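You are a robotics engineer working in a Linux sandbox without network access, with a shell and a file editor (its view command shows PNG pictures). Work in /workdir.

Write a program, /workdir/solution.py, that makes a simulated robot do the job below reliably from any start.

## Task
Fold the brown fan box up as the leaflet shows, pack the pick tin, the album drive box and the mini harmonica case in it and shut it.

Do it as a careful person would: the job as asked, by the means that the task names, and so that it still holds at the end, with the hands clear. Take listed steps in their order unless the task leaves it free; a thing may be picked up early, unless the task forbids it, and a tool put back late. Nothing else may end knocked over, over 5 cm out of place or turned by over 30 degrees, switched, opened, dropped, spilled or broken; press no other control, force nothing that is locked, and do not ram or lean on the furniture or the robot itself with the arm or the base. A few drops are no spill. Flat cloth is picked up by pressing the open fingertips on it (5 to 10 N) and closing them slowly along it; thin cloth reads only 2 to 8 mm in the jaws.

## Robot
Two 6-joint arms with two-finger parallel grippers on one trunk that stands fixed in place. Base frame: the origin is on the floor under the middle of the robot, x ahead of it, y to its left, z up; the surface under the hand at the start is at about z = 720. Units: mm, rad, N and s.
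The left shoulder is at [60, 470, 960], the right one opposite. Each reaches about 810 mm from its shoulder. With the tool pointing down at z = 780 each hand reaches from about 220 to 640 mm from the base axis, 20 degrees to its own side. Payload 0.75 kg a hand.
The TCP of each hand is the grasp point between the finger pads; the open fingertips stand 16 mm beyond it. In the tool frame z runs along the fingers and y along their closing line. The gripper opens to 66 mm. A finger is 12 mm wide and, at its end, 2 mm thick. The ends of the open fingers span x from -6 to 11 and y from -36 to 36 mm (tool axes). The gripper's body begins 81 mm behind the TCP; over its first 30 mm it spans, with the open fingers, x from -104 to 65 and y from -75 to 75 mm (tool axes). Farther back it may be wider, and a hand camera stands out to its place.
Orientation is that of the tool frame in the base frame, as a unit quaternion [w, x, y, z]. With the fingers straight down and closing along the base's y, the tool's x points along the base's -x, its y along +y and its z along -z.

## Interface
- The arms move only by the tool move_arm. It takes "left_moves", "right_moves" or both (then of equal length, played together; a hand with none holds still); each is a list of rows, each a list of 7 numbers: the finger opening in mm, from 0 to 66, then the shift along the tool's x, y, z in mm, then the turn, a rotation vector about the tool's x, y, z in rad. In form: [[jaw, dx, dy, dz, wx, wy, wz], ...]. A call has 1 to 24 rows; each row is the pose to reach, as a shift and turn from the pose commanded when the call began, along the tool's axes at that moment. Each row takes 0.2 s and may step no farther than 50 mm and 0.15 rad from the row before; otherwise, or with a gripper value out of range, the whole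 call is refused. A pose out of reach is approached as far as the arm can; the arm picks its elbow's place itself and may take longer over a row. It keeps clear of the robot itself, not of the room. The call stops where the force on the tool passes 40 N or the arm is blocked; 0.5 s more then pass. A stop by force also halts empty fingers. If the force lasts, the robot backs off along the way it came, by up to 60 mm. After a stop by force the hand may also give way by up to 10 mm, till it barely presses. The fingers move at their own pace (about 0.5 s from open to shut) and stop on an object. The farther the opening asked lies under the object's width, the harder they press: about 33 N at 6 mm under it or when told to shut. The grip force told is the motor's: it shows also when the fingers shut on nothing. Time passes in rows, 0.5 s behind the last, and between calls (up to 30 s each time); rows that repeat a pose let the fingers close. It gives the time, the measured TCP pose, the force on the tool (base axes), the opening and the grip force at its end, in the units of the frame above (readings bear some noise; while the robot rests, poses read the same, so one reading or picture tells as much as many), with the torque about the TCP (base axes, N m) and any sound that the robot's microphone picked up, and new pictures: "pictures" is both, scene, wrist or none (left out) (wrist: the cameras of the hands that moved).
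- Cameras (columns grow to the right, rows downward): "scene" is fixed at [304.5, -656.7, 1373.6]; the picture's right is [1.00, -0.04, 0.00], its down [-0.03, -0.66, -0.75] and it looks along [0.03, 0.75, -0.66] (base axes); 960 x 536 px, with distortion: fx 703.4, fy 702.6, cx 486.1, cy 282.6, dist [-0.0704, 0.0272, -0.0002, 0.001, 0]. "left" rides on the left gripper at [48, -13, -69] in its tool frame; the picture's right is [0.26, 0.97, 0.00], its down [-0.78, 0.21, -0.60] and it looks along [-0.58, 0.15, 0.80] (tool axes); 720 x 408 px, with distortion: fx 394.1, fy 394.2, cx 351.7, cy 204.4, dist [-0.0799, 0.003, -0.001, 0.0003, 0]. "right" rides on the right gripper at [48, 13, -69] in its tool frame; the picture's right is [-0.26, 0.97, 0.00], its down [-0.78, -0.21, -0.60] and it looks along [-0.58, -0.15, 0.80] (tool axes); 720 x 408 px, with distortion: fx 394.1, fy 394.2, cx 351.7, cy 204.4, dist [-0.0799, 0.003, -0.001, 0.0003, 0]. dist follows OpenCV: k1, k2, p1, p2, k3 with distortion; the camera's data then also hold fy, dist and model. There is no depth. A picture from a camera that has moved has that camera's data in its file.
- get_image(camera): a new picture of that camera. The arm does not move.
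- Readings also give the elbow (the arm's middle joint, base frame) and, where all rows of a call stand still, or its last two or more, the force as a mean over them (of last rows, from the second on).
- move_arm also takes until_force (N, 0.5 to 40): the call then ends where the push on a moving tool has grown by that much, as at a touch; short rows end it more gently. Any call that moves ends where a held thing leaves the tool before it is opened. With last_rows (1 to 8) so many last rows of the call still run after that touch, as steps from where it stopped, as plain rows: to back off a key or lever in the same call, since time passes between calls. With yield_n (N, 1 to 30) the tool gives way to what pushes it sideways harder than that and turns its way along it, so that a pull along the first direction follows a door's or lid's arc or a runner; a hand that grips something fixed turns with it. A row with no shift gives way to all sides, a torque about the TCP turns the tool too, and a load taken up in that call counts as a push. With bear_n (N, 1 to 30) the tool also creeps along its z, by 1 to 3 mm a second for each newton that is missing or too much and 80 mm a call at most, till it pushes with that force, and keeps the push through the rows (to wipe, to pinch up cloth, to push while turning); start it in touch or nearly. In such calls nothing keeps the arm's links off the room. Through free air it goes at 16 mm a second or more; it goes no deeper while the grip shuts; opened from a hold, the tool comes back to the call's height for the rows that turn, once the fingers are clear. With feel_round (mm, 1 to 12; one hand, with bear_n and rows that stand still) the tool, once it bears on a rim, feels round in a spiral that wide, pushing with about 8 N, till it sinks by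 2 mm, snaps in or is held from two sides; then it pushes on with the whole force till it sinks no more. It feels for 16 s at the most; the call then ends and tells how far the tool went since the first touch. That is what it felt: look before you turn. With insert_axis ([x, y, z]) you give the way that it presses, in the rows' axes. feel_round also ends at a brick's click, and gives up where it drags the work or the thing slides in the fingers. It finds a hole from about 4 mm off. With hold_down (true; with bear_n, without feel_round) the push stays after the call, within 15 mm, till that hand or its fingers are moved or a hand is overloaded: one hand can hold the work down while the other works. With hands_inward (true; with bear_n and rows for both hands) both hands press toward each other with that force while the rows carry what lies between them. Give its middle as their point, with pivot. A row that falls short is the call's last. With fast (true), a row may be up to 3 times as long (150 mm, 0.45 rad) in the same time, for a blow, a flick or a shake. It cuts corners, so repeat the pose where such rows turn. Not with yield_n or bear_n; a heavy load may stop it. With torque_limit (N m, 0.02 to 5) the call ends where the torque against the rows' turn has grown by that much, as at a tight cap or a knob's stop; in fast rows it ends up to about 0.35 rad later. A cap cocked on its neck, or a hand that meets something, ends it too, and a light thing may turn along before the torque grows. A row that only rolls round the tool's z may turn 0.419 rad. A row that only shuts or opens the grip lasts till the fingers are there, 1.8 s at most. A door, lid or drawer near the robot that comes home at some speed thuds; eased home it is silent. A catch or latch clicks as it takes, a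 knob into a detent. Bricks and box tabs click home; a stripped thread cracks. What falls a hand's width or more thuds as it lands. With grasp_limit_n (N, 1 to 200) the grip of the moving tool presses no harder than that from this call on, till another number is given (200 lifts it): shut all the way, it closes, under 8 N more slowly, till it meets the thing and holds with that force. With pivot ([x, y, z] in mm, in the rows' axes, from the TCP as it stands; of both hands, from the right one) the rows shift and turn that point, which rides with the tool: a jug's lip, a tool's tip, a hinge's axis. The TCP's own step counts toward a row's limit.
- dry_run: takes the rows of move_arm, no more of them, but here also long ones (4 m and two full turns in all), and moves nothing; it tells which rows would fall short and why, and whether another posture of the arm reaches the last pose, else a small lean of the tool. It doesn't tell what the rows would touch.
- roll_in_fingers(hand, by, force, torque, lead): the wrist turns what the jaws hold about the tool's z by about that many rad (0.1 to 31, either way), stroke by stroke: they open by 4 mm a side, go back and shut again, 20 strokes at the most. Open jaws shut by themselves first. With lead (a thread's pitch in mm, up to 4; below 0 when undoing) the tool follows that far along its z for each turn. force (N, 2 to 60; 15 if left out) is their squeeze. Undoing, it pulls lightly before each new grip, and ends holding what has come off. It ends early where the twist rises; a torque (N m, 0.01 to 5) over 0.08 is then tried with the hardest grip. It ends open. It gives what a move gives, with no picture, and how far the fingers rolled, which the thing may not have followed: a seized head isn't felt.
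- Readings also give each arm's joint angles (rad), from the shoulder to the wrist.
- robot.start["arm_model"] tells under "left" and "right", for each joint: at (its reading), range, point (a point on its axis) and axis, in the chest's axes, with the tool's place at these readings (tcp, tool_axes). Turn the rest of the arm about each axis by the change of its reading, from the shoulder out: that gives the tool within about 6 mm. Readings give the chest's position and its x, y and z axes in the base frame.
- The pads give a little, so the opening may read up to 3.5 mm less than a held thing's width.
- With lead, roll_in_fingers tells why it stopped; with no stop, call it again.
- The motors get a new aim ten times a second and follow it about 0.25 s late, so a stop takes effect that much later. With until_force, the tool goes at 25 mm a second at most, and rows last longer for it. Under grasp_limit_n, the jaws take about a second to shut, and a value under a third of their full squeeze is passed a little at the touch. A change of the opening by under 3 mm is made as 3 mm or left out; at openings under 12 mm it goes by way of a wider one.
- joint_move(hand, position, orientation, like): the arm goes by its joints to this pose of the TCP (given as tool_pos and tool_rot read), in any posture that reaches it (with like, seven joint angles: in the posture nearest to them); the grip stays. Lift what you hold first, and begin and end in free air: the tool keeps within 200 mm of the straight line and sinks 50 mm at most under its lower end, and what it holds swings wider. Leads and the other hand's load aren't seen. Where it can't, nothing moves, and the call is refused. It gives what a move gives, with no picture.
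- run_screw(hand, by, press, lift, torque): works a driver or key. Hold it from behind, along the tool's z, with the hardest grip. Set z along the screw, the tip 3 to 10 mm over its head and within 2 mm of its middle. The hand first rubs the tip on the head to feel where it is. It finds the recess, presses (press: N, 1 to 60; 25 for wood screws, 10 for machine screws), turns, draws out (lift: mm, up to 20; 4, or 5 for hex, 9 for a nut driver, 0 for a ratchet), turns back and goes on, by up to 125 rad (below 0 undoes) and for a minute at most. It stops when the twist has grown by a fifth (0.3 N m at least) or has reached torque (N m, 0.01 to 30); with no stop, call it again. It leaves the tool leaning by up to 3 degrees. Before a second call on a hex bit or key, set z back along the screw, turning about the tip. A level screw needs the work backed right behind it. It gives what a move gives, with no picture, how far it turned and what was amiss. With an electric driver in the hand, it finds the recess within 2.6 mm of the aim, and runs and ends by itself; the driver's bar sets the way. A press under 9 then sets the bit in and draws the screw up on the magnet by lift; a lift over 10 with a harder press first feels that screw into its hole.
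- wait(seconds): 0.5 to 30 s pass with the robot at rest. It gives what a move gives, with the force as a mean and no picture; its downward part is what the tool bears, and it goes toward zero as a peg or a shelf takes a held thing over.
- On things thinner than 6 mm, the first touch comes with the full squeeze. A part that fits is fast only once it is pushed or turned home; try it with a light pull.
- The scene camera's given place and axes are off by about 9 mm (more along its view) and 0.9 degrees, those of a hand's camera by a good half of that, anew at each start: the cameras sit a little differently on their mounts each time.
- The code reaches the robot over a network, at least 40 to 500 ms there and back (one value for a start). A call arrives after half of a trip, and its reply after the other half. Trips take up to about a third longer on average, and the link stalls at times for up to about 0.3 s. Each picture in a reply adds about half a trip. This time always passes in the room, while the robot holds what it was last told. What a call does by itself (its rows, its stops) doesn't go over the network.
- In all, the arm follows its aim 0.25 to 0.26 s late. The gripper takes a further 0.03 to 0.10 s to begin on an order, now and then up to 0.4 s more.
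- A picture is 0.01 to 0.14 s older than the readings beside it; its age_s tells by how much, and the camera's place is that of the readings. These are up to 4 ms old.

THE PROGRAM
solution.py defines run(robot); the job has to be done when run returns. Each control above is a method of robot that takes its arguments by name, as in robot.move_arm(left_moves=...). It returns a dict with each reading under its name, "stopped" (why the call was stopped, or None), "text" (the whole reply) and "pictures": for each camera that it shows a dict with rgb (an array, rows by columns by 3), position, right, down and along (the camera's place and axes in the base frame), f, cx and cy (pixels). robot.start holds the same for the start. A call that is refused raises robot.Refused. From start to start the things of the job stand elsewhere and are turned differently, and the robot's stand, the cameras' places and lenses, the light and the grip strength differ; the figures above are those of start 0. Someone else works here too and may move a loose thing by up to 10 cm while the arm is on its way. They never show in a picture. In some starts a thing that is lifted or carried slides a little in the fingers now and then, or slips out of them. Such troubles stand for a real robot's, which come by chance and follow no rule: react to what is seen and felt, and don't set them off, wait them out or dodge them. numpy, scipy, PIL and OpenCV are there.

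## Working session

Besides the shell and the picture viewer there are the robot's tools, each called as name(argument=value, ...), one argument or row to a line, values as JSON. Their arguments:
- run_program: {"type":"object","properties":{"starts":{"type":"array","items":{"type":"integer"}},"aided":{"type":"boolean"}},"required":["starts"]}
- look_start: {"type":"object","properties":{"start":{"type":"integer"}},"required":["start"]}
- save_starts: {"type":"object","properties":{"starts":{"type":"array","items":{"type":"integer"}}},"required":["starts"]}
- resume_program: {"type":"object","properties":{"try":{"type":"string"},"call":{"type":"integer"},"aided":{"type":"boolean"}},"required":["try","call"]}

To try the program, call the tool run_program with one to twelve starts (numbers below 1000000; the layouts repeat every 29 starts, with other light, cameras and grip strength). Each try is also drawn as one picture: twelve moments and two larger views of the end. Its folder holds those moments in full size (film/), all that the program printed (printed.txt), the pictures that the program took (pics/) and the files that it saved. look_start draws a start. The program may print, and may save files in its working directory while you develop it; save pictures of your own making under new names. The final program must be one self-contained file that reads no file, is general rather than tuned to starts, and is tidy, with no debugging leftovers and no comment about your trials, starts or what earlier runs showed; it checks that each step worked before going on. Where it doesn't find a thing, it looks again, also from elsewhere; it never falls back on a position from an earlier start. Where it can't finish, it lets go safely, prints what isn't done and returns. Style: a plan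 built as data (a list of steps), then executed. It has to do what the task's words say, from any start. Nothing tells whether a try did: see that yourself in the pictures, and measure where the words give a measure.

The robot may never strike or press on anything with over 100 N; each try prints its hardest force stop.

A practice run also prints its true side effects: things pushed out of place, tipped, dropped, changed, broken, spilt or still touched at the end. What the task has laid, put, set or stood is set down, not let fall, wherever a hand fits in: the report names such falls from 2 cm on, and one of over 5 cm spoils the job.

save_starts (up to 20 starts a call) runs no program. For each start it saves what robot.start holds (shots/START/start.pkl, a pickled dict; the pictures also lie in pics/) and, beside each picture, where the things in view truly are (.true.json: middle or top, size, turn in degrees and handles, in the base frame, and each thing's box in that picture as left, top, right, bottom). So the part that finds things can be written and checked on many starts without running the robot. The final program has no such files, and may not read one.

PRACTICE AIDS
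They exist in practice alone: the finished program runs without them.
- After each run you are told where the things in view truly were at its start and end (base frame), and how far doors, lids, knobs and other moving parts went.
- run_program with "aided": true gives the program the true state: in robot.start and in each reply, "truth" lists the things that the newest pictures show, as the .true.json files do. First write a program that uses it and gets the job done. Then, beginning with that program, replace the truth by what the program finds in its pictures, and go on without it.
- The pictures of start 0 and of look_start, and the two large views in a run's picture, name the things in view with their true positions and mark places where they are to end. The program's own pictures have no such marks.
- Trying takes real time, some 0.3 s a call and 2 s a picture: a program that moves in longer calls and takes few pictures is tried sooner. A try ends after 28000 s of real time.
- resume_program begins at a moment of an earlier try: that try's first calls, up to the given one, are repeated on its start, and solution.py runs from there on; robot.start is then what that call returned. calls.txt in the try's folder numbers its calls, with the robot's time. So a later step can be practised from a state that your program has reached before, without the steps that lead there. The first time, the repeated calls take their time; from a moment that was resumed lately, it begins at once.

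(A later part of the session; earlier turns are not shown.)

```bash
cd /workdir && sed -n 1,420p src/e_job.py
```

```text
# --------------------------------------------------------------- the steps

PARK = vec(0.2, -0.3, 1.9, 0, 1.4, 0.2)
OTHER = {"left": "right", "right": "left"}
INWARD = {"left": -1, "right": 1}       # along the box's y, from a hand's side toward the other's
HOLD = 14.0
EDGE_PUSH = 8.0
DRAG = 3.0
CREEP = 0.15                            # how much farther than the card a finger that slides it goes
NEAR_SIDE_X, WORK_X = 392.0, 348.0
PRESS_LEANS = (16, 10), (4, 10), (-8, 10), (-8, 18), (-8, 26), (-8, 34)    # fingers that lean back dig in when pushed ahead
TOE_IN = 8.0                            # so that a leaning finger meets an edge with its lowest corner
FROM_ASIDE = {"lean": (-10, 0), "camera": -EX}
PACK_LEAN, ROW_END = 12.0, 64.0
BODY = np.array([(x, y, -97) for x in (-110, 60) for y in (-75, 75)] + [(0, -36, 0), (0, 36, 0)])
SHELF_X, SHELF_Z = 180.0, 860.0         # the arms stand on a shelf that the hands have to keep off


def tool(lean, camera):
    """Tool axes: the hand leans by (x, y) degrees from straight down and has its camera on the given side."""
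    z = -vec(*np.tan(np.radians(lean)), 1)
    return aim(z, np.cross(z, camera))


def raised(T, height):
    return pose(p=EZ * height) @ T


class Job(Rig):
    def __init__(self, robot):
        super().__init__(robot)
        self.held, self.last_seen, self.low = set(), {}, None

    def way(self, point, axes, jaw=0, push=(0, 0, 0), pace=25.0, press=0.0):
        """A waypoint given in the box frame."""
        B = self.known.box()
        return Way(B @ pose(axes, point), jaw, B[:3, :3] @ np.asarray(push, float), pace, press)

    def local(self, hand):
        """Where the fingertips are in the box frame."""
        return (inverse(self.known.box()) @ self.tip(hand))[:3, 3]

    def shelf_gap(self, hand, tip, spare=8):
        """How far a pose keeps the hand off the shelf, both as seen and as the robot reckons;
        minus infinity unless it is in reach with so much to spare."""
        q = self.known.joints(hand, tip, REACH - spare)
        if q is None:
            return -np.inf
        corners = np.r_[apply(tip, BODY), apply(chain(hand, q)[0], BODY + TIP)]
        return corners[corners[:, 2] < SHELF_Z, 0].min(initial=np.inf) - SHELF_X

    def near_x(self, hand, y, overhang):
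        """The box's x at which a hand can work so far from its middle on the robot's side."""
        tip = pose(tool((-5, -INWARD[hand] * 30), EY * INWARD[hand]), (NEAR_SIDE_X - overhang, y, TABLE))
        return np.clip(NEAR_SIDE_X + 18 - self.shelf_gap(hand, tip, 0), WORK_X, NEAR_SIDE_X + 25)

    def within_reach(self, hand, tip):
        """A pose in free air, drawn toward the shoulder as far as the reach asks for."""
        back = unit((shoulder(hand) - tip[:3, 3]) * (1, 1, 0))
        for shift in range(0, 80, 6):
            if self.known.joints(hand, pose(p=back * shift) @ tip, REACH - 3) is not None:
                return pose(p=back * shift) @ tip
        raise Failed(f"the {hand} hand cannot get to {np.round(tip[:3, 3])}")

    def rise(self, hand, height=120.0):
        """Lift a hand clear; one that holds the card goes back along its fingers."""
        at = self.goal(hand)
        way_up = at[:3, 2] / at[2, 2] if hand in self.held else EZ
        self.held.discard(hand)
        now = at[2, 3] - TABLE
        if now < height - 5:
            stages = [pose(p=way_up * (z - now)) @ at for z in (now + 6, 62, height) if z > now]
            self.move(**{hand: [Way(at)] + [Way(self.within_reach(hand, stage)) for stage in stages]})

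    def fly(self, hand, tip, height=120.0):
        """Go to above a pose, over everything."""
        self.rise(hand, min(height, 120))
        self.swing(hand, self.known.joints(hand, self.within_reach(hand, raised(tip, max(0, TABLE + height - tip[2, 3])))))

    def park(self, hand):
        if np.abs(self.arms[hand].q - PARK).max() > 0.05:
            self.rise(hand)
            self.swing(hand, PARK)

    def slant(self, hand, point, axes, least):
        """The least lean at which the hand reaches a point of the box; axes gives the tool's axes for a lean."""
        for lean in range(least, 49, 2):
            if self.known.joints(hand, self.way(point, axes(lean)).tip, REACH - 8) is not None:
                return lean
        raise Failed(f"the {hand} hand cannot reach the box where it lies")

    def hold(self, hand, spot, camera=None):
        """Hold the card down at a spot with the shut fingers, the hand leaning to its own side."""
        def axes(lean):
            return tool((42 - 1.5 * lean, -INWARD[hand] * lean), EY * INWARD[hand] if camera is None else camera)

        R = axes(self.slant(hand, (*spot, 0), axes, 30))
        self.park(OTHER[hand])
        self.fly(hand, self.way((*spot, 0), R).tip)
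        self.move(**{hand: [self.way((*spot, 14), R)] + [self.way((*spot, 4), R, pace=4, press=HOLD * u) for u in (0, 0.6, 1)]})
        self.held.add(hand)

    def work(self, hand, ways, pictures="none", **options):
        """Move a hand while the other, if it holds the card, takes up part of its push."""
        rows = {hand: self.steps(hand, ways)}
        holder = OTHER[hand]
        if holder in self.held:
            rows[holder] = [(self.arms[holder].q, 0, vec(*(-0.7 * push[:2]), 0, HOLD)) for _, _, push in rows[hand]]
        self.play(rows, pictures, **options)

    # ---- looking

    def viewpoint(self, hand, target, distance, lean=(0, 22), camera=None):
        """A pose from which the hand's camera sees target just past the fingertips, or None.
        The lean's y counts toward the hand's own side; it is raised where the reach asks for that."""
        for more in (0, 8, 16, 24):
            R = tool((lean[0], -INWARD[hand] * (lean[1] + more)), EY * INWARD[hand] if camera is None else camera)
            tip = pose(R, target + R @ unit(self.known.camera_at_tip[hand][:3, 3]) * distance)
            if self.shelf_gap(hand, tip) > 10:
                return tip
        return None

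    def snap(self, hand, tip=None, cameras="wrist"):
        """Pictures with the jaws open, from a pose or from where the hand is."""
        if tip is not None:
            self.fly(hand, tip, tip[2, 3] - TABLE)
        self.move(cameras, **{hand: [Way(self.goal(hand), 66)]})
        return [Picture(self.reply, camera) for camera in (hand, "scene") if camera in self.reply["pictures"]]

    def look(self, hand, spot, distance=170.0, cameras="wrist", **stance):
        """Find the box again, looking down on a spot of it; from farther and with the other hand if need be."""
        self.known.loosen_box(4, 2)
        for eye, farther in ((hand, 0), (hand, 130), (OTHER[hand], 130)):
            if OTHER[eye] not in self.held or eye != hand:
                self.park(OTHER[eye])
            tip = self.viewpoint(eye, apply(self.known.box(), (*spot, 0)), distance + farther, **stance)
            if tip is None:
                continue
            pictures = self.snap(eye, tip, "both" if farther else cameras)
            if self.known.see(pictures[0]):
                for picture in pictures[1:]:
                    self.known.see(picture)
                return pictures
            if self.known.find(pictures, 135, 40):
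                return pictures
        raise Failed("the box is not to be seen")

    def overview(self):
        """Pictures of the whole table, from all three cameras."""
        for hand in HANDS:
            self.park(hand)
        pictures = [Picture(self.robot.get_image(camera="scene"), "scene")]
        for hand, x, y in (("right", 340, -90), ("right", 440, -60), ("left", 340, 250), ("left", 450, 220)):
            self.park(OTHER[hand])
            pictures += self.snap(hand, self.viewpoint(hand, vec(x, y, TABLE), 350))
        return pictures

    def survey(self):
        """Find the blank and the free table round it."""
        pictures = self.overview()
        self.known = find_blank(pictures)
        self.plan_places(self.known.obstacles(pictures + self.calibrate("left")))

    def plan_places(self, obstacles):
        """Find the free part of the table, and choose the box's y within it for the stages of the work."""
        x, y, _ = obstacles.T
        lane, left = (x > 250) & (x < 480), y > apply(self.known.box(), BLANK_MIDDLE)[1]
        self.low, self.high, self.heap = y[lane & ~left].max(initial=-450), y[lane & left].min(initial=660), obstacles[left & (x < 520)]
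        self.ahead = x[(x > 500) & (y > self.low + 80) & (y < self.high - 80)].min(initial=680)
        self.flat_y = self.low + np.clip(self.high - self.low - 302, 188, 200)
        self.roll_y = min(self.flat_y, max(self.low + 98, 20))
        self.lid_y = max(self.low + 86, min(self.high - 400, -20))
        self.pack_y = max(self.lid_y, min(self.high - 340, -60))

    def calibrate(self, hand):
        """Look at the flat blank in several postures, to learn how the arm and its camera truly sit."""
        self.park(OTHER[hand])
        inward, pictures, seen = EY * INWARD[hand], [], 0
        ends = sorted((vec(0, 130, 0), vec(0, -105, 0)), key=lambda end: apply(self.known.box(), end) @ inward)
        for end, x, distance, lean, camera in (
                (0, -60, 130, (0, 25), inward), (1, 50, 150, (-15, 30), inward + EX), (0, 70, 110, (10, 18), inward),
                (0, 0, 190, (0, 25), -EX), (1, -40, 150, (12, 12), inward - EX), (0, 70, 130, (-5, 5), -EX)):
            tip = self.viewpoint(hand, apply(self.known.box(), ends[end]) + EX * x, distance, lean, camera)
            if tip is not None:
                pictures += self.snap(hand, tip)
                seen += self.known.see(pictures[-1], 45, 10) or self.known.find(pictures[-1:], 135, 40)
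        if seen < 2:
            raise Failed(f"the {hand} camera does not see the flat box")
        for y in (56, 110, 0, 160, -50, 200):
            tip = self.viewpoint(hand, apply(self.known.box(), (0, y, 0)) + inward * 25, 60)
            if tip is not None:
                pictures += self.snap(hand, tip)
                fingers = fit_fingers(pictures)
                if fingers is not None:
                    self.known.camera_at_tip[hand] = fingers
                    return pictures
        raise Failed(f"the {hand} fingers are not to be seen over the card")

    # ---- bringing the blank into place

    def middle_for(self, yaws, wish):
        """The place nearest to wish at which the middle of the blank, turned by any of these yaws, leaves it free."""
        corners = np.concatenate([(np.concatenate(SLABS) - BLANK_MIDDLE) @ rot_z(yaw).T for yaw in yaws])
        least, most = self.low + 8 - corners[:, 1].min(), self.high - 22 - corners[:, 1].max()
        y = max(min(max(wish[1], least), most), least - 18)
        return vec(min(wish[0], self.ahead - 12 - corners[:, 0].max()), y, TABLE)

    def pressing(self, hand, path, leans=PRESS_LEANS):
        """Poses of the shut fingers on the card at these points, with the first lean that is in reach; or None."""
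        for ahead, lean in leans:
            R = tool((ahead, -INWARD[hand] * lean), EY * INWARD[hand])
            tips = [pose(R, (*point[:2], TABLE + CARD + 5.5 * sind(lean))) for point in path]
            if all(self.shelf_gap(hand, tip, 12) > 14 for tip in tips):
                return tips
        return None

    def slide(self, **paths):
        """Slide the card under the shut fingers of one hand or both, which go through these poses."""
        ways = {}
        for hand, tips in paths.items():
            pulls = [unit((b - a)[:3, 3] + 1e-6 * EX) * DRAG for a, b in zip(tips, tips[1:])]
            ways[hand] = ([Way(raised(tips[0], 12), 0), Way(tips[0], 0, pace=5), Way(tips[0], 0, press=5)],
                          [Way(tip, 0, pull, 40, 5) for tip, pull in zip(tips, pulls[:1] + pulls)]
                          + [Way(tips[-1], 0, pulls[-1], press=5)] * 2 + [Way(tips[-1], 0, press=5), Way(tips[-1], 0)],
                          [Way(raised(tips[-1], 80), 0)])
        for hand in paths:
            self.fly(hand, ways[hand][0][0].tip, 80)
        for part in range(3):
            self.move(**{hand: ways[hand][part] for hand in paths})

    def shove(self, hand, spot, shift):
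        """Slide the card by a spot of it, at first more sideways than ahead or back."""
        u = np.linspace(0, 1, 2 + int(np.linalg.norm(shift) / 9))
        tips = self.pressing(hand, apply(self.known.box(), spot)[:2] + np.c_[u ** 2, u] * shift * (1 + CREEP))
        if tips is None:
            raise Failed(f"the {hand} hand cannot reach the box")
        self.park(OTHER[hand])
        self.slide(**{hand: tips})
        self.known.x[:2] += shift
        self.known.loosen_box(8, 5)

    def plan_stroke(self, stroke, wish):
        """The blank's pose after it has turned by stroke and neared wish, and the best paths of two fingertips on it."""
        yaw, middle = self.known.x[2], apply(self.known.box(), BLANK_MIDDLE)
        goal = self.middle_for([yaw + stroke], wish)
        u = np.linspace(0, 1, 2 + int((abs(stroke) * 170 + np.linalg.norm(goal - middle)) / 11))
        middles = np.array([self.middle_for(yaw + stroke * (v + vec(0, 0.1)), middle + (goal - middle) * v) for v in u])
        middles += np.outer(np.clip(1 - 4 * u, 0, 1), middle - middles[0])
        boxes = [pose(rot_z(yaw + stroke * v), place) @ pose(p=-BLANK_MIDDLE) for v, place in zip(u, middles)]
        spots = [FACE_POINT]
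        for before, after in zip(boxes, boxes[1:]):
            spots.append(spots[-1] + CREEP * (spots[-1] - apply(inverse(after) @ before, spots[-1])))
        safe = inland(FACE_POINT + 2.5 * (np.array(spots) - FACE_POINT)).min(0) > 11
        paths = np.array([apply(B, points[safe]) for B, points in zip(boxes, spots)]).swapaxes(0, 1)
        apart = (paths[:, None, :, 1] - paths[None, :, :, 1]).min(2)
        tips = functools.cache(lambda hand, k: self.pressing(hand, paths[k]))
        for left, right in sorted(np.argwhere(apart > 150), key=lambda pair: -apart[tuple(pair)]):
            if tips("left", left) and tips("right", right):
                return boxes[-1], tips("left", left), tips("right", right)
        return None

    def wish(self):
        """Where the middle of the blank is to lie."""
        return vec(NEAR_SIDE_X, self.flat_y + BLANK_MIDDLE[1])

    def unhook(self, caught):
        """Hold the blank, tug the cloth off it where it is caught, and lay the cloth back."""
        points = apply(self.known.box(), FACE_POINT[inland(FACE_POINT) > 30])
        points = sorted(points, key=lambda point: np.linalg.norm(point - caught + 250 * EY))
        hold = next(filter(None, (self.pressing("right", [point]) for point in points)), None)
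        pinch = self.pressing("left", [caught + 8 * EY], PRESS_LEANS[2:])
        if hold is None or pinch is None:
            raise Failed("the hands cannot get at the blank and the cloth on it")

        def cloth(pull, height, jaw=0, pace=8.0, twist=0.0):
            return Way(pose(p=(0, pull, height)) @ pinch[0] @ pose(rot_z(twist)), jaw, pace=pace)

        self.park("left")
        self.fly("right", hold[0])
        self.move(right=[Way(raised(hold[0], 12), 0), Way(hold[0], pace=5), Way(hold[0], press=10), Way(hold[0], press=20)])
        self.fly("left", pinch[0], 140)
        self.move(left=[cloth(0, 60, 66, 25), cloth(0, 5, 66)] + [cloth(0, 5)] * 5)
        self.move(left=[cloth(12 * k, 9 + 2 * k, twist=0.7 * (-1) ** k) for k in range(1, 6)] + [cloth(60, 20)] * 3)
        free = self.reply["left_width"] > 1.5 and (self.goal("left") - self.tip("left"))[1, 3] < 10
        self.move(left=[cloth(30, 12 + 15 * free), cloth(5, 12)] + [cloth(5, 12, 50)] * 3 + [cloth(5, 140, 50, 20)])
        self.rise("right")
        if not free:
            raise Failed("the cloth is caught fast on the blank")

    def free_blank(self):
        """Slide the blank to where it has room to turn."""
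        for nearest in (40, 40, 80, 80):
            goal = self.middle_for(self.known.x[2] + vec(-0.3, 0, 0.3), self.wish())
            shift = (goal - apply(self.known.box(), BLANK_MIDDLE))[:2]
            if np.linalg.norm(shift) < nearest and shift[1] > -10:
                return self.calibrate("right")
            depths = inland(apply(inverse(self.known.box()), self.heap))
            if (depths > -3).sum() > 6:
                self.unhook(self.heap[depths > -6].mean(0))
            self.shove("left", BLANK_MIDDLE, shift)
            pictures = self.overview()
            if not self.known.find(pictures, 135, 40):
                raise Failed("the flat box is not to be seen")
            self.plan_places(self.known.obstacles(pictures))
        raise Failed("the blank does not come free")

    def turn_blank(self):
        """Turn the blank, under two fingertips, till its lid points to the left."""
        wish = self.wish()
        for _ in range(10):
            yaw = wrapped(self.known.x[2])
            off = apply(self.known.box(), BLANK_MIDDLE) - self.middle_for([0], wish)
            if abs(yaw) < np.radians(3) and np.abs(off).max() < 7:
                return
            ways_round = [-yaw] + [np.sign(yaw) * 2 * np.pi - yaw] * int(abs(yaw) > 2.4)
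            plans = (self.plan_stroke(np.clip(left, -most, most), wish - (nearer, 0))
                     for nearer in (0, 40) for left in ways_round for most in np.radians((70, 55, 40, 25)))
            plan = next(filter(None, plans), None)
            if plan is None:
                raise Failed("the hands cannot turn the blank where it lies")
            self.park("right")
            self.slide(left=plan[1], right=plan[2])
            self.known.x[:3] = *plan[0][:2, 3], yaw_of(plan[0])
            self.known.loosen_box(10, 8)
            self.look("left", BLANK_MIDDLE[:2], 250, "both")
        raise Failed("the blank would not turn")

    # ---- folding

    def bring(self, x, y, locked=False):
        """Have the middle of the box's floor lie at a place; with no x, at any that is good to work at."""
        x = np.clip(self.known.x[0], WORK_X, NEAR_SIDE_X) if x is None else x
        for _ in range(4):
            shift = (x, y) - self.known.x[:2]
            if np.all(np.abs(shift) < (9, 9 if locked else 14)) and (abs(wrapped(self.known.x[2])) < 0.1 or not locked):
                return
            hand = "left" if self.known.x[1] > -20 else "right"
            if locked:
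                self.carry(x, y)
            else:
                self.shove(hand, vec(0, 15, 0), shift)
            self.look(hand, (0, 20), 230)
        raise Failed("the box would not slide")

    def ready(self, hand, held_at, spot, camera=None):
        """Have the other hand hold the card, and know where it lies under this one."""
        for _ in range(4):
            if OTHER[hand] in self.held and np.linalg.norm(self.local(OTHER[hand]) - (*held_at, 4)) < 14:
                return
            self.hold(OTHER[hand], held_at, camera)
            self.look(hand, spot)
        raise Failed("the box will not keep still")

    def check(self, hand, spot, crease, hoped, least, **stance):
        """Look at a crease that has just been worked."""
        self.known.expect(crease, hoped, 25)
        for distance in (170, 260):
            self.look(hand, spot, distance, **stance)
            if self.known.doubt(crease) < 12:
                break
        if self.known.angle(crease) < least:
            raise Failed(f"the {crease} stands at {self.known.angle(crease):.0f} degrees")

    def meet_edge(self, hand, tip, out, push, down):
        """Set the outer finger on the table beside an edge and slide it up to it; tip is the pose at which
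        it should touch. Gives how much farther out than that it does."""
        out = self.known.box()[:3, :3] @ out
        beside = pose(p=out * 4) @ tip
        self.work(hand, [Way(raised(beside, 7), 66), Way(beside, pace=3), Way(beside, press=down)])
        self.work(hand, [Way(tip, push=-out * push * u, press=max(down * v, 1))
                         for u, v in ((0.3, 1), (0.6, 1), (0.8, 1), (1, 1), (1, 0.7), (1, 0.4), (1, 0), (1, 0))])
        return np.clip((self.tip(hand) - tip)[:3, 3] @ out, -2.5, 2)

    def lift_edge(self, hand, crease, hinge, out, width, axes, spring, press=0.0):
        """Turn a flat panel up by pressing the outer finger's pad against its edge; once it stands off
        the table, get the finger lower behind it and fold it over. spring is the crease's resistance at the edge."""
        across = axes[:, 1] * np.sign(axes[:, 1] @ out)
        corner = 5 * abs(axes[2, 0])
        inward = unit((self.known.box()[:3, 3] - shoulder(hand))[:2]) @ (self.known.box()[:3, :3] @ out)[:2]

        def at(x, z, push=(0, 0, 0), down=0.0, pace=5.0):
            return self.way(hinge + out * x + EZ * (z + corner) - across * 33, axes, 66, push, pace, down)

        def arc(angle, push, bend, below=0.0, radius=width, pace=8.0):
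            spoke = out * cosd(angle) + EZ * sind(angle)
            ahead = EZ * cosd(angle) - out * sind(angle)
            return at(radius * cosd(angle), radius * sind(angle) - below, ahead * bend - spoke * push, pace=pace)

        flat = self.known.angle(crease) < 20 or self.known.doubt(crease) > 12
        self.known.expect(crease, self.known.angle(crease), 25)
        self.fly(hand, at(width + 4, 0).tip)
        if flat:
            hinge = hinge + out * self.meet_edge(hand, at(width, 0).tip, out, EDGE_PUSH, 4.5 + 2.5 * inward)
            self.work(hand, [at(width, 0, -out * EDGE_PUSH, 1)] * 2
                      + [arc(a, EDGE_PUSH, min(spring, a / 16)) for a in (2.5, 5, 8, 11, 14, 18, 23, 28, 34, 40, 46)])
            self.work(hand, [arc(46, 0, 0), arc(31, 0, 0, radius=width + 12, pace=15), at(width + 8, 12, pace=15)])
        self.work(hand, [at(width + 8, 12, pace=25), at(width + 6, 2), *[at(width + 6, 2)] * 2])
        self.work(hand, [at(width - 2, 2, -out * 5 * u) for u in (0.4, 0.8, 1)]
                  + [arc(a, 5, min(spring, a / 16), 9) for a in (18, 24, 30, 36, 42, 48)]
                  + [arc(48 + 42 * u, 5 * (1 - u), spring, 9 + 3 * u) for u in np.arange(1, 7) / 6])
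        if press:
            radius = width - 16
            self.work(hand, [arc(a, 0, spring * 1.2, -2, radius) for a in range(100, 141, 10)])
            for force in np.minimum(spring * 1.2 + 1.5 * np.arange(11), press):
                spoke = self.local(hand) + across * 33 - hinge - EZ * (corner + 3)
                reached = np.degrees(np.arctan2(spoke[2], spoke @ out))
                radius += 0.6 * np.clip(width - 11 - np.hypot(spoke[2], spoke @ out), -8, 3)
                self.work(hand, [arc(np.clip(reached + 6, 140, 164), 0, force, -3, radius)] * 3)
            self.work(hand, [arc(a, 0, 0, 0, width - 10 + (164 - a) * 0.25, 15) for a in range(144, 60, -20)])
        self.rise(hand)

    def lift_sideways(self, hand, crease, hinge, width, spring, press, least_lean):
        s, e = np.sign(hinge[0]), -INWARD[hand]

        def axes(lean):
            return tool((2 + s * (7 - TOE_IN * np.tan(np.radians(lean))), lean * e), vec(s * sind(TOE_IN), -e, 0))

        lean = self.slant(hand, hinge + EX * s * (width - 21), axes, least_lean)
```

```bash
cd /workdir && sed -n 420,800p src/e_job.py
```

```text
        lean = self.slant(hand, hinge + EX * s * (width - 21), axes, least_lean)
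        self.lift_edge(hand, crease, hinge, EX * s, width, axes(lean), spring, press)

    def fold_side(self, mark):
        s = int(mark + "1")
        hand = "left" if self.flat_y > 0 else "right"
        e = -INWARD[hand]
        self.bring(self.near_x(hand, self.flat_y, 110) if s < 0 else None, self.flat_y)
        self.ready(hand, (0, -35 * e), (0, 70 * e))
        self.lift_sideways(hand, "side" + mark, vec(86.5 * s, 12 * e, 0), 48, 3.3, 12, 22)
        for end in ("front", "back"):
            self.known.expect(f"{end} ear{mark}", -40, 20)
        self.check(hand, (0, 70 * e), "side" + mark, 93, 86)

    def fold_ear(self, end, mark):
        """Sweep an ear round with the outer finger, whose touching face is kept upright."""
        hand = "left" if end == "back" else "right"
        s, e, crease, upto = int(mark + "1"), -INWARD[hand], f"{end} ear{mark}", 150

        def at(x, y, z, jaw, lean=3, push=(0, 0), pace=10):
            R = tool((lean * s, slant * e), -EY * e)
            across = R[:, 1] * np.sign(R[0, 1] * s)
            return self.way(vec(x * s, y * e, z) - across * jaw / 2, R, jaw, (push[0] * s, push[1] * e, 0), pace)

        def swept(angle, radius=38.0, bend=1.0):
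            ahead = -vec(cosd(angle), sind(angle))
            x, y = vec(88, 66) + radius * vec(-sind(angle), cosd(angle)) + (0, 5 * sind(angle))
            return at(x, y, 11, np.interp(angle, (60, 105), (44, 24)), np.interp(angle, (60, 105, 150), (3, -13, -17)), ahead * bend * 1.2)

        self.bring(self.near_x(hand, self.flat_y + 72 * e, 97) if s < 0 else WORK_X if end == "front" else None, self.flat_y)
        self.ready(hand, (0, -35 if end == "back" else 20), (0, 70 * e))
        slant = max(self.slant(hand, vec(x * s, y * e, z), lambda lean: tool((tilt * s, lean * e), -EY * e), 20)
                    for x, y, z, tilt in ((98, 72, 11, 3), (76, 44, 11, 3), (56, 34, 7, -17)))
        ways = [at(128, 72, 62, 60, pace=25), at(128, 72, 11, 60, pace=12), at(118, 92, 11, 56, push=(-0.8, 0.5)), at(104, 102, 11, 50, push=(-1, 0))]
        if self.known.angle(crease) > 20:
            ways = [at(116, 100, 62, 20, pace=25), at(116, 100, 11, 20, pace=12)]
        self.fly(hand, ways[0].tip)
        self.work(hand, ways + [swept(angle) for angle in range(0, 61, 15)])
        self.work(hand, [swept(angle) for angle in range(75, upto + 1, 15)] + [swept(upto)] * 12)
        self.work(hand, [swept(angle, bend=0) for angle in range(upto - 20, 50, -20)])
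        if end == "front":
            self.work(hand, [at(55, 92, 62, 44, pace=20), at(104, 44, 62, 56, pace=25), at(104, 44, 35, 56, pace=15),
                             at(86.5, 44, 35, 56, push=(-1.5, 0), pace=6), at(86.5, 44, 35, 56, push=(-1.5, 0))])
            self.work(hand, [at(100, 44, 35, 56)])
        self.rise(hand)
        self.known.expect("side" + mark, self.known.angle("side" + mark), 10)
        self.check(hand, (50 * s, 75 * e), crease, 85, 65)

    def across_front(self, y, z, lean, jaw, finger, push=(0, 0), pace=10.0, down=0.0):
        """A waypoint for the right hand closing across the front wall; (y, z) is the place of the outer
        (finger -1) or the inner (1) fingertip."""
        middle = vec(0, y, z) - finger * jaw / 2 * vec(0, cosd(lean), sind(lean))
        return self.way(middle, tool((0, -lean), -EX), jaw, (0, *push), pace, down)

    def lip_front(self):
        """Bend the inner wall up off the table, by the outer finger's pad against its edge."""
        def at(y, z, push=(0, 0), pace=5.0, down=0.0):
            return self.across_front(y + off, z, 8, 66, -1, push, pace, down)

        def arc(angle):
            spoke, ahead = vec(-cosd(angle), sind(angle)), vec(sind(angle), cosd(angle))
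            return at(*(vec(-122, 0) + 48 * spoke), ahead * min(4, angle / 9) - spoke * 9, 8)

        off = 0.0
        self.bring(WORK_X, self.flat_y)
        self.ready("right", (0, 20), (0, -70))
        self.fly("right", at(-175, 0).tip)
        off = -self.meet_edge("right", at(-170, 0).tip, -EY, 9, 1.5)
        self.work("right", [at(-170, 0, (9, 0), down=1)] * 2 + [arc(a) for a in (2.5, 5, 8, 11, 14, 18, 23, 28, 28)])
        for angle in range(33, 64, 5):
            self.work("right", [arc(angle)] * 2)
            _, y, z = self.local("right") - 33 * vec(0, cosd(8), sind(8)) - (0, off - 122, 0)
            if np.arctan2(z, -y) > np.radians(41):
                break
        self.work("right", [at(-157, 33), at(-180, 32, pace=15)])
        if np.hypot(y, z) < 35:
            raise Failed("the finger slipped off the edge")
        self.known.expect("top", 1, 2)
        self.known.expect("inner", 12, 5)

    def raise_front(self):
        """Push the inner wall up, lift the front wall by the fold at its end, then get under it and stand it up."""
        def at(y, z, push=(0, 0), pace=10.0):
            return self.across_front(y, z, 28, 66, -1, push, pace)

        def arc(angle, radius, bend, squeeze=0.0):
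            spoke, ahead = vec(-cosd(angle), sind(angle)), vec(sind(angle), cosd(angle))
            return at(*(vec(-69, 0) + radius * spoke), ahead * bend - spoke * squeeze, 8)

        self.ready("right", (0, 20), (0, -70))
        self.known.expect("front", self.known.angle("front"), 25)
        if self.local("right")[2] > 60:
            self.fly("right", at(-184, 40).tip)
        self.work("right", [at(-184, 40, pace=25), at(-182, 14, pace=25), at(-178, 2), arc(2, 92, 1), arc(8, 88, 1.3), arc(16, 83, 1.5), arc(23, 77, 2)])
        self.work("right", [at(-135, 18, (1, 0)), at(-128, 6, (2, 0)), at(-124, 2, (4, 0)), at(-124, 2, (6, 0))]
                  + [arc(a, 55, min(4, a / 4), 6) for a in (5, 9, 14, 20, 27, 34, 41, 48, 48, 48)])
        self.work("right", [arc(46, 56, 0), arc(25, 62, 0), at(-130, 4), at(-118, 4, (1, 0))]
                  + [arc(a, r, 3.5) for a, r in ((14, 45), (25, 42), (40, 41), (55, 41), (70, 41), (84, 41))])
        self.work("right", [arc(84, 41, 3.5)] * 5 + [at(-85, 45, pace=15), at(-125, 60, pace=15), at(-150, 100, pace=25)])
        self.known.expect("top", 4, 3)
        self.known.expect("inner", 16, 5)
        self.check("right", (0, -90), "front", 45, 33, **FROM_ASIDE)

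    def roll_front(self):
        def inner(y, z, lean, jaw, push=(0, 0), pace=8.0):
            return self.across_front(y, z, lean, jaw, 1, push, pace)

        def over(angle):
            spoke, ahead = vec(sind(angle), cosd(angle)), vec(cosd(angle), -sind(angle))
            return inner(*(vec(-69, 49.1) + 17 * spoke - 1.1 * ahead), 28 - angle / 11, 45, min(3 + angle / 15, 8) * ahead)

        def outer(z, lean, jaw, push, pace=5.0):
            return self.across_front(-70 + (48 - z) * min(0, sind(lean)), z, lean, jaw, -1, push, pace)

        self.bring(WORK_X, self.roll_y)
        self.ready("right", (0, 20), (0, -70))
        self.fly("right", inner(-150, 110, 28, 45).tip)
        self.work("right", [inner(-150, 110, 28, 45, pace=25), inner(-150, 55, 28, 45, pace=20), inner(-125, 56, 28, 45, (1, 0), 12),
                            inner(-98, 64, 28, 45, (2, 0)), inner(-75, 66, 28, 45, (3, 0))])
        self.work("right", [over(a) for a in range(0, 106, 15)] + [over(105)], kneading=True)
        self.work("right", [outer(27, 10, 41, (3, -6)), outer(21, 3, 36, (2, -9))], kneading=True)
        self.work("right", [outer(14, -3, 35, (2, -12)), outer(4, -3, 35, (2, -18))] + [outer(4, -3, 35, (2, -18))] * 2, kneading=True)
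        self.work("right", [outer(8, -3, 35, (2, 0))] * 2, kneading=True)
        self.work("right", [outer(8, -3, 20, (2, 0))] * 3, kneading=True)
        self.work("right", [self.across_front(-65, 7, -3, 0, 0)] * 4, kneading=True)
        self.work("right", [self.across_front(-65, 6, -3, 0, 0, (-6, -3))], kneading=True)
        self.work("right", [inner(-61, 4, -3, jaw, (-7, -6)) for jaw in (12, 16, 20, 20, 20, 20)], kneading=True)
        self.work("right", [self.across_front(-65, 4, 0, 24, 0), self.across_front(-65, 30, 3, 30, 0),
                            self.across_front(-65, 66, 8, 30, 0, pace=20)])
        self.arms["right"].find_command(self.reply)
        self.known.expect("top", 82, 3)
        self.known.expect("inner", 98, 3)
        self.check("right", (0, -30), "front", 90, 80)
        self.known.lock({"front": 89.5, "top": 84, "inner": 95, "front ear+": 90, "front ear-": 90, "side+": 90, "side-": 90})

    def press_down(self, x, y, force):
        """Press on the box at the height of its rim with the ends of the shut fingers."""
        R = tool((0, -2), EY)
        self.fly("right", self.way((x, y, 0), R).tip)
        self.move(right=[self.way((x, y, 72), R), self.way((x, y, 51), R, pace=5)]
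                  + [self.way((x, y, 50), R, push=-EZ * force * u) for u in (0.3, 0.7, 1, 1, 1, 0)])

    def lock_front(self):
        """Unless the tabs have clicked into the floor, press on the front wall's top till they do."""
        for x in (0, 35, -35):
            if self.clicks < 2:
                self.press_down(x, -64, 15)
                self.look("right", (0, -30))

    def pinch_front(self, z):
        self.park("left")
        self.fly("right", self.across_front(-65, z, 2, 36, 0).tip)
        self.move(right=[self.across_front(-65, height, 2, 32, 0, pace=15) for height in (62, 62, z)])
        self.move(right=[self.across_front(-65, z, 2, 0, 0)] * 3)

    def let_go_front(self, z):
        self.move(right=[self.across_front(-65, z, 2, 30, 0)] * 3)
        self.rise("right")

    def carry(self, x, y):
        """Slide the box by its front wall."""
        self.pinch_front(27)
        self.known.x[:3] = x, y, 0
        self.move(right=[self.across_front(-65, 28, 2, 0, 0)] + [self.across_front(-65, 27, 2, 0, 0)] * 2)
        self.let_go_front(27)

    def hold_lid(self):
        """Have the right hand hold the flat lid down; the farther off the box has to lie, the nearer to the back wall."""
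        far = np.clip((self.lid_y - 15) / 35, 0, 1)
        self.bring(self.near_x("left", self.lid_y + 184, 98), self.lid_y - 11 * far, True)
        self.ready("left", (-15 - 15 * far, 138 - 9 * far), (0, 260), -EX)

    def crease_wing(self, mark):
        s = int(mark + "1")
        self.hold_lid()
        self.lift_sideways("left", "wing" + mark, vec(82 * s, 177 + 7 * s, 0), 40.5, 3.5, 10, 30)
        self.check("left", (-30 * s, 270), "wing" + mark, 100, 94)

    def crease_flap(self):
        self.hold_lid()
        self.lift_edge("left", "flap", vec(0, 245.4, 0), EY, 39.6, tool((0, 12), -EX), 4.3)
        self.check("left", (0, 270), "flap", 45, 33)

    def behind_lid(self, point, lean, push=(0, 0), pace=12.0):
        """A waypoint (y, z) for the shut left fingers, the hand leaning back from the lid."""
        return self.way((0, *point), tool((0, lean), -EY), 0, (0, *push), pace)

    def on_lid(self, back, lid, along, lean, push=0.0, pace=12.0):
        """The same for a place on the lid's outside, with the two creases at these angles."""
        spoke, normal = vec(cosd(back + lid), sind(back + lid)), vec(-sind(back + lid), cosd(back + lid))
        hinge = vec(69 + 48 * cosd(back), 1.2 + 48 * sind(back))
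        return self.behind_lid(hinge + spoke * along - normal * (1.2 + 5 * abs(normal @ (cosd(lean), -sind(lean)))),
                               lean, normal * push, pace)

    def under_lid(self, corner, slope, push=0.0, pace=12.0):
        """The same with the lid's far edge at corner and the lid at that slope, resting on the fingers."""
        along = vec(cosd(max(slope, 63)), sind(max(slope, 63)))
        normal = vec(-along[1], along[0])
        return self.behind_lid(corner - along * 30 - normal * 6, 40, vec(-sind(slope), cosd(slope)) * push, pace)

    def raise_back(self):
        def pinch(tilt):
            way = self.across_front(-65, 14, 2, 0, 0, pace=15)
            B = self.known.box()
            way.tip = B @ about(vec(0, -70, 0), EX, tilt) @ inverse(B) @ way.tip
            return way

        def lifted(back, lid, push=1.3):
            corner = vec(69, 1) + 48 * vec(cosd(back), sind(back)) + 128.4 * vec(cosd(back + lid), sind(back + lid))
            return self.under_lid(corner, back + lid, push)

        self.bring(None, self.lid_y, True)
        self.pinch_front(14)
        self.move(right=[pinch(tilt) for tilt in range(4, 21, 4)])
        self.fly("left", self.under_lid(vec(266, 180), 20).tip)
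        self.move(left=[self.under_lid(vec(236, 104), 20, pace=20), self.under_lid(vec(225, 100), 20, pace=6)])
        self.move(right=[pinch(tilt) for tilt in range(16, -1, -4)], left=[lifted(24, 12, 0.6)])
        self.move(left=[lifted(back, 14 + back / 20) for back in range(30, 91, 10)])
        self.move(left=[lifted(90, 30, 1.8)] * 25)
        self.move(left=[lifted(back, 8, 0) for back in (80, 65, 50, 35)] + [self.under_lid(vec(266, 180), 20, pace=20)])
        self.let_go_front(14)
        self.known.expect("lid", 10, 8)
        self.known.expect("flap", self.known.angle("flap"), 6)
        self.check("right", (0, 0), "back", 42, 25)

    # ---- packing

    def contents(self):
        """Look into the box. Gives the items that lie in it, with their corners in the box frame."""
        inside = {}
        for name, item in self.known.find_items(self.look("right", (0, -10))[0]).items():
            self.last_seen[name] = item
            corners = apply(inverse(self.known.box()) @ item.pose,
                            [(a * item.length / 2, b * item.width / 2, 0) for a in (-1, 1) for b in (-1, 1)])
            if np.abs(corners[:, :2].mean(0)).max() < 69:
                inside[name] = corners
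        return inside

    def grip(self, item):
        """The fingertips' pose for taking an item across its width, leaning sideways no more than need be."""
        for way_round in (1, -1):
            ahead, across = item.pose[:3, :2].T * way_round
            for side in sorted(range(-20, 21, 2), key=abs):
                tip = pose(tool(across[:2] * side - ahead[:2] * PACK_LEAN, ahead),
                           item.pose[:3, 3] + EZ * max(5, item.width / 2 * abs(sind(side)) + 1))
                if self.shelf_gap("right", tip, 4) > 1:
                    return tip
        raise Failed("the item lies out of reach")

    def hover(self, name):
        """Go over where an item was last seen, and follow it if it has moved. Gives it once it is between the fingers."""
        for _ in range(4):
            if name not in self.last_seen:
                break
            aimed = self.last_seen.pop(name)
            item = self.known.find_items(self.snap("right", raised(self.grip(aimed), 85))[0]).get(name)
            if item:
                self.last_seen[name] = item
                if np.linalg.norm((item.pose - aimed.pose)[:3, 3]) < 12:
                    return item
        return None

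    def seek(self, name):
        """Find an item, from as many places as it takes, and end over it."""
        spots = [(x, self.low + y, distance) for y, distance in ((-40, 240), (-110, 200), (40, 220)) for x in (380, 490, 290, 560)]
        for x, y, distance in spots:
            item = self.hover(name)
            if item:
                return item
            tip = self.viewpoint("right", vec(x, y, TABLE), distance, (0, 14))
            if tip is not None:
                self.last_seen.update(self.known.find_items(self.snap("right", tip)[0]))
        raise Failed(f"the {name} is not to be seen")

    def slot(self, item, others):
        """Where in the box the fingers have room to put an item: its x, and the height of what it will lie on."""
        xs = np.arange(ROW_END - item.width / 2, item.width / 2 - ROW_END - 5, -1)
        gaps = np.min([xs * 0 + 8] + [np.maximum(c[:, 0].min() - xs, xs - c[:, 0].max()) - item.width / 2 for c in others], 0)
        return (xs[gaps.argmax()], CARD) if gaps.max() > 2 else (0, CARD + 21)

    def pack(self, name):
        def stowed(corners):
            return np.abs(corners[:, 0]).max() < 76 and corners[:, 1].min() > -54

        self.bring(WORK_X, self.pack_y, True)
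        inside = self.contents()
        if name not in inside or not stowed(inside.pop(name)):
            item = self.seek(name)
            self.take(item, *self.slot(item, inside.values()))
            inside = self.contents()
            if name not in inside or not stowed(inside[name]):
                raise Failed(f"the {name} does not lie in the box as it should")

    def take(self, item, x, floor):
        """Lift an item over the front wall and set it down in the box."""
        tip, R = self.grip(item), tool((0, -PACK_LEAN), EY)
        depth, jaw = tip[2, 3] - item.pose[2, 3], min(item.width + 18, 66)

        def over(z, jaw=0, pace=25.0, y=4):
            return self.way((x, y, depth + z), R, jaw, pace=pace)

        self.move(right=[Way(raised(tip, 45), jaw), Way(raised(tip, 24), jaw), Way(tip, jaw, pace=8), Way(tip, jaw)])
        if (self.tip("right") - tip)[2, 3] > 6.5:
            raise Failed("the fingers came down on something")
        self.play({"right": self.steps("right", [Way(tip, 0)] * 7)}, grasp_limit_n=20)
        if not -6 < self.reply["right_width"] - item.width < 4:
            raise Failed("the fingers missed the item")
        try:
            self.move(right=[Way(raised(tip, 8), pace=6), Way(raised(tip, 72)), over(74)])
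            self.move(right=[over(floor + 26, pace=15)])
            x += np.clip(x - self.local("right")[0], -3, 3)
            self.move(right=[over(floor - 1, pace=6), over(floor - 1)])
        except Failed:
            if self.reply["right_width"] > item.width - 6:
                above = raised(self.goal("right"), TABLE + 90 - self.goal("right")[2, 3])
                self.move(right=[Way(above), Way(raised(tip, 72)), Way(raised(tip, 20)), Way(tip, pace=6)])
            raise
        self.move(right=[over(floor - 1, item.width + 5)] * 4)
        self.move(right=[over(30, item.width + 5, 10, 2), over(110, item.width + 5, y=-10)])

    # ---- shutting

    def before_flap(self, point, push=(0, 0), pace=8.0):
        return self.way((0, *point), tool((0, -40), -EX), 0, (0, *push), pace)

    def lower_lid(self):
        """The left hand pushes the lid over, while the right fingers guide its flap in behind the front wall."""
        self.fly("right", self.before_flap((-90, 36)).tip)
        self.move(right=[self.before_flap((-90, 38), pace=25), self.before_flap((-73, 38))])
        self.fly("left", self.behind_lid((250, 140), 50).tip)
        self.move(left=[self.on_lid(42, 3, 112, 55, 0, 25)] + [self.on_lid(a, 10, 115 - (a - 50) / 3, 55 - (a - 50) / 4, 1.3) for a in (55, 65, 75, 85)])
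        self.move(left=[self.on_lid(90, lid, 100 - (lid - 15), 45, 2) for lid in (15, 25, 35, 42)])
        self.move(left=[self.on_lid(90, lid, 73 + (lid - 42) / 3, 42, 2.5, 8) for lid in (48, 54, 60, 66, 66)])
        self.move(right=[self.before_flap(point, pace=15) for point in ((-100, 55), (-98, 82), (-86, 82))])
        self.move(right=[self.before_flap(point, (force, 0), 5)
                         for point, force in (((-81, 76), 1), ((-75, 70), 2), ((-66, 65), 3), ((-55, 62), 4), ((-55, 62), 4))])
        for angles in ((69, 72, 72), (75, 77, 77)):
            self.move(left=[self.on_lid(90, lid, 81, 42, 4, 4) for lid in angles])
            if (self.tip("left") - self.goal("left"))[2, 3] > 11:
                raise Failed("the lid will not go down")
        self.move(right=[self.before_flap((-65, 64)), self.before_flap((-100, 82), pace=20), self.before_flap((-140, 120), pace=25)])
        self.move(left=[self.on_lid(90, lid, 81, 42, force, 4) for lid, force in ((81, 3), (85, 2), (85, 2), (85, 0))]
                  + [self.behind_lid((0, 120), 42, pace=25)])

    def shut(self):
        self.bring(WORK_X, self.pack_y, True)
        try:
            self.lower_lid()
            for crease, angle in (("back", 88), ("flap", 86), ("back ear+", 90), ("back ear-", 90)):
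                self.known.expect(crease, angle, 2)
            self.check("right", (0, 0), "lid", 88, 76, **FROM_ASIDE)
        except Failed:
            for crease, sprung_back in (("back", 48), ("lid", 38), ("flap", 56)):
                self.known.expect(crease, sprung_back, 12)
            raise

    def press_lid(self):
        self.press_down(0, -58, 8)
        self.check("right", (0, 0), "lid", 92, 86, **FROM_ASIDE)

    def withdraw(self):
        """Let go of what the fingers hold, and bring both hands clear."""
        for hand in reversed(HANDS):
            with contextlib.suppress(Failed):
                self.swing(hand, read_joints(self.reply, hand))
                if self.arms[hand].jaw < self.reply[hand + "_width"] - 3:
                    self.move(**{hand: [Way(self.goal(hand), min(self.reply[hand + "_width"] + 12, 66))] * 4})
                self.held.add(hand)
                self.rise(hand)
            self.swing(hand, PARK)

    def recover(self):
        """After a step went wrong: bring the hands clear and see where the box now is."""
        self.withdraw()
        if self.low is not None:
            self.known.loosen_box(15, 5)
            self.look("left" if self.known.x[1] > 60 else "right", (0, 0), 230)
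```

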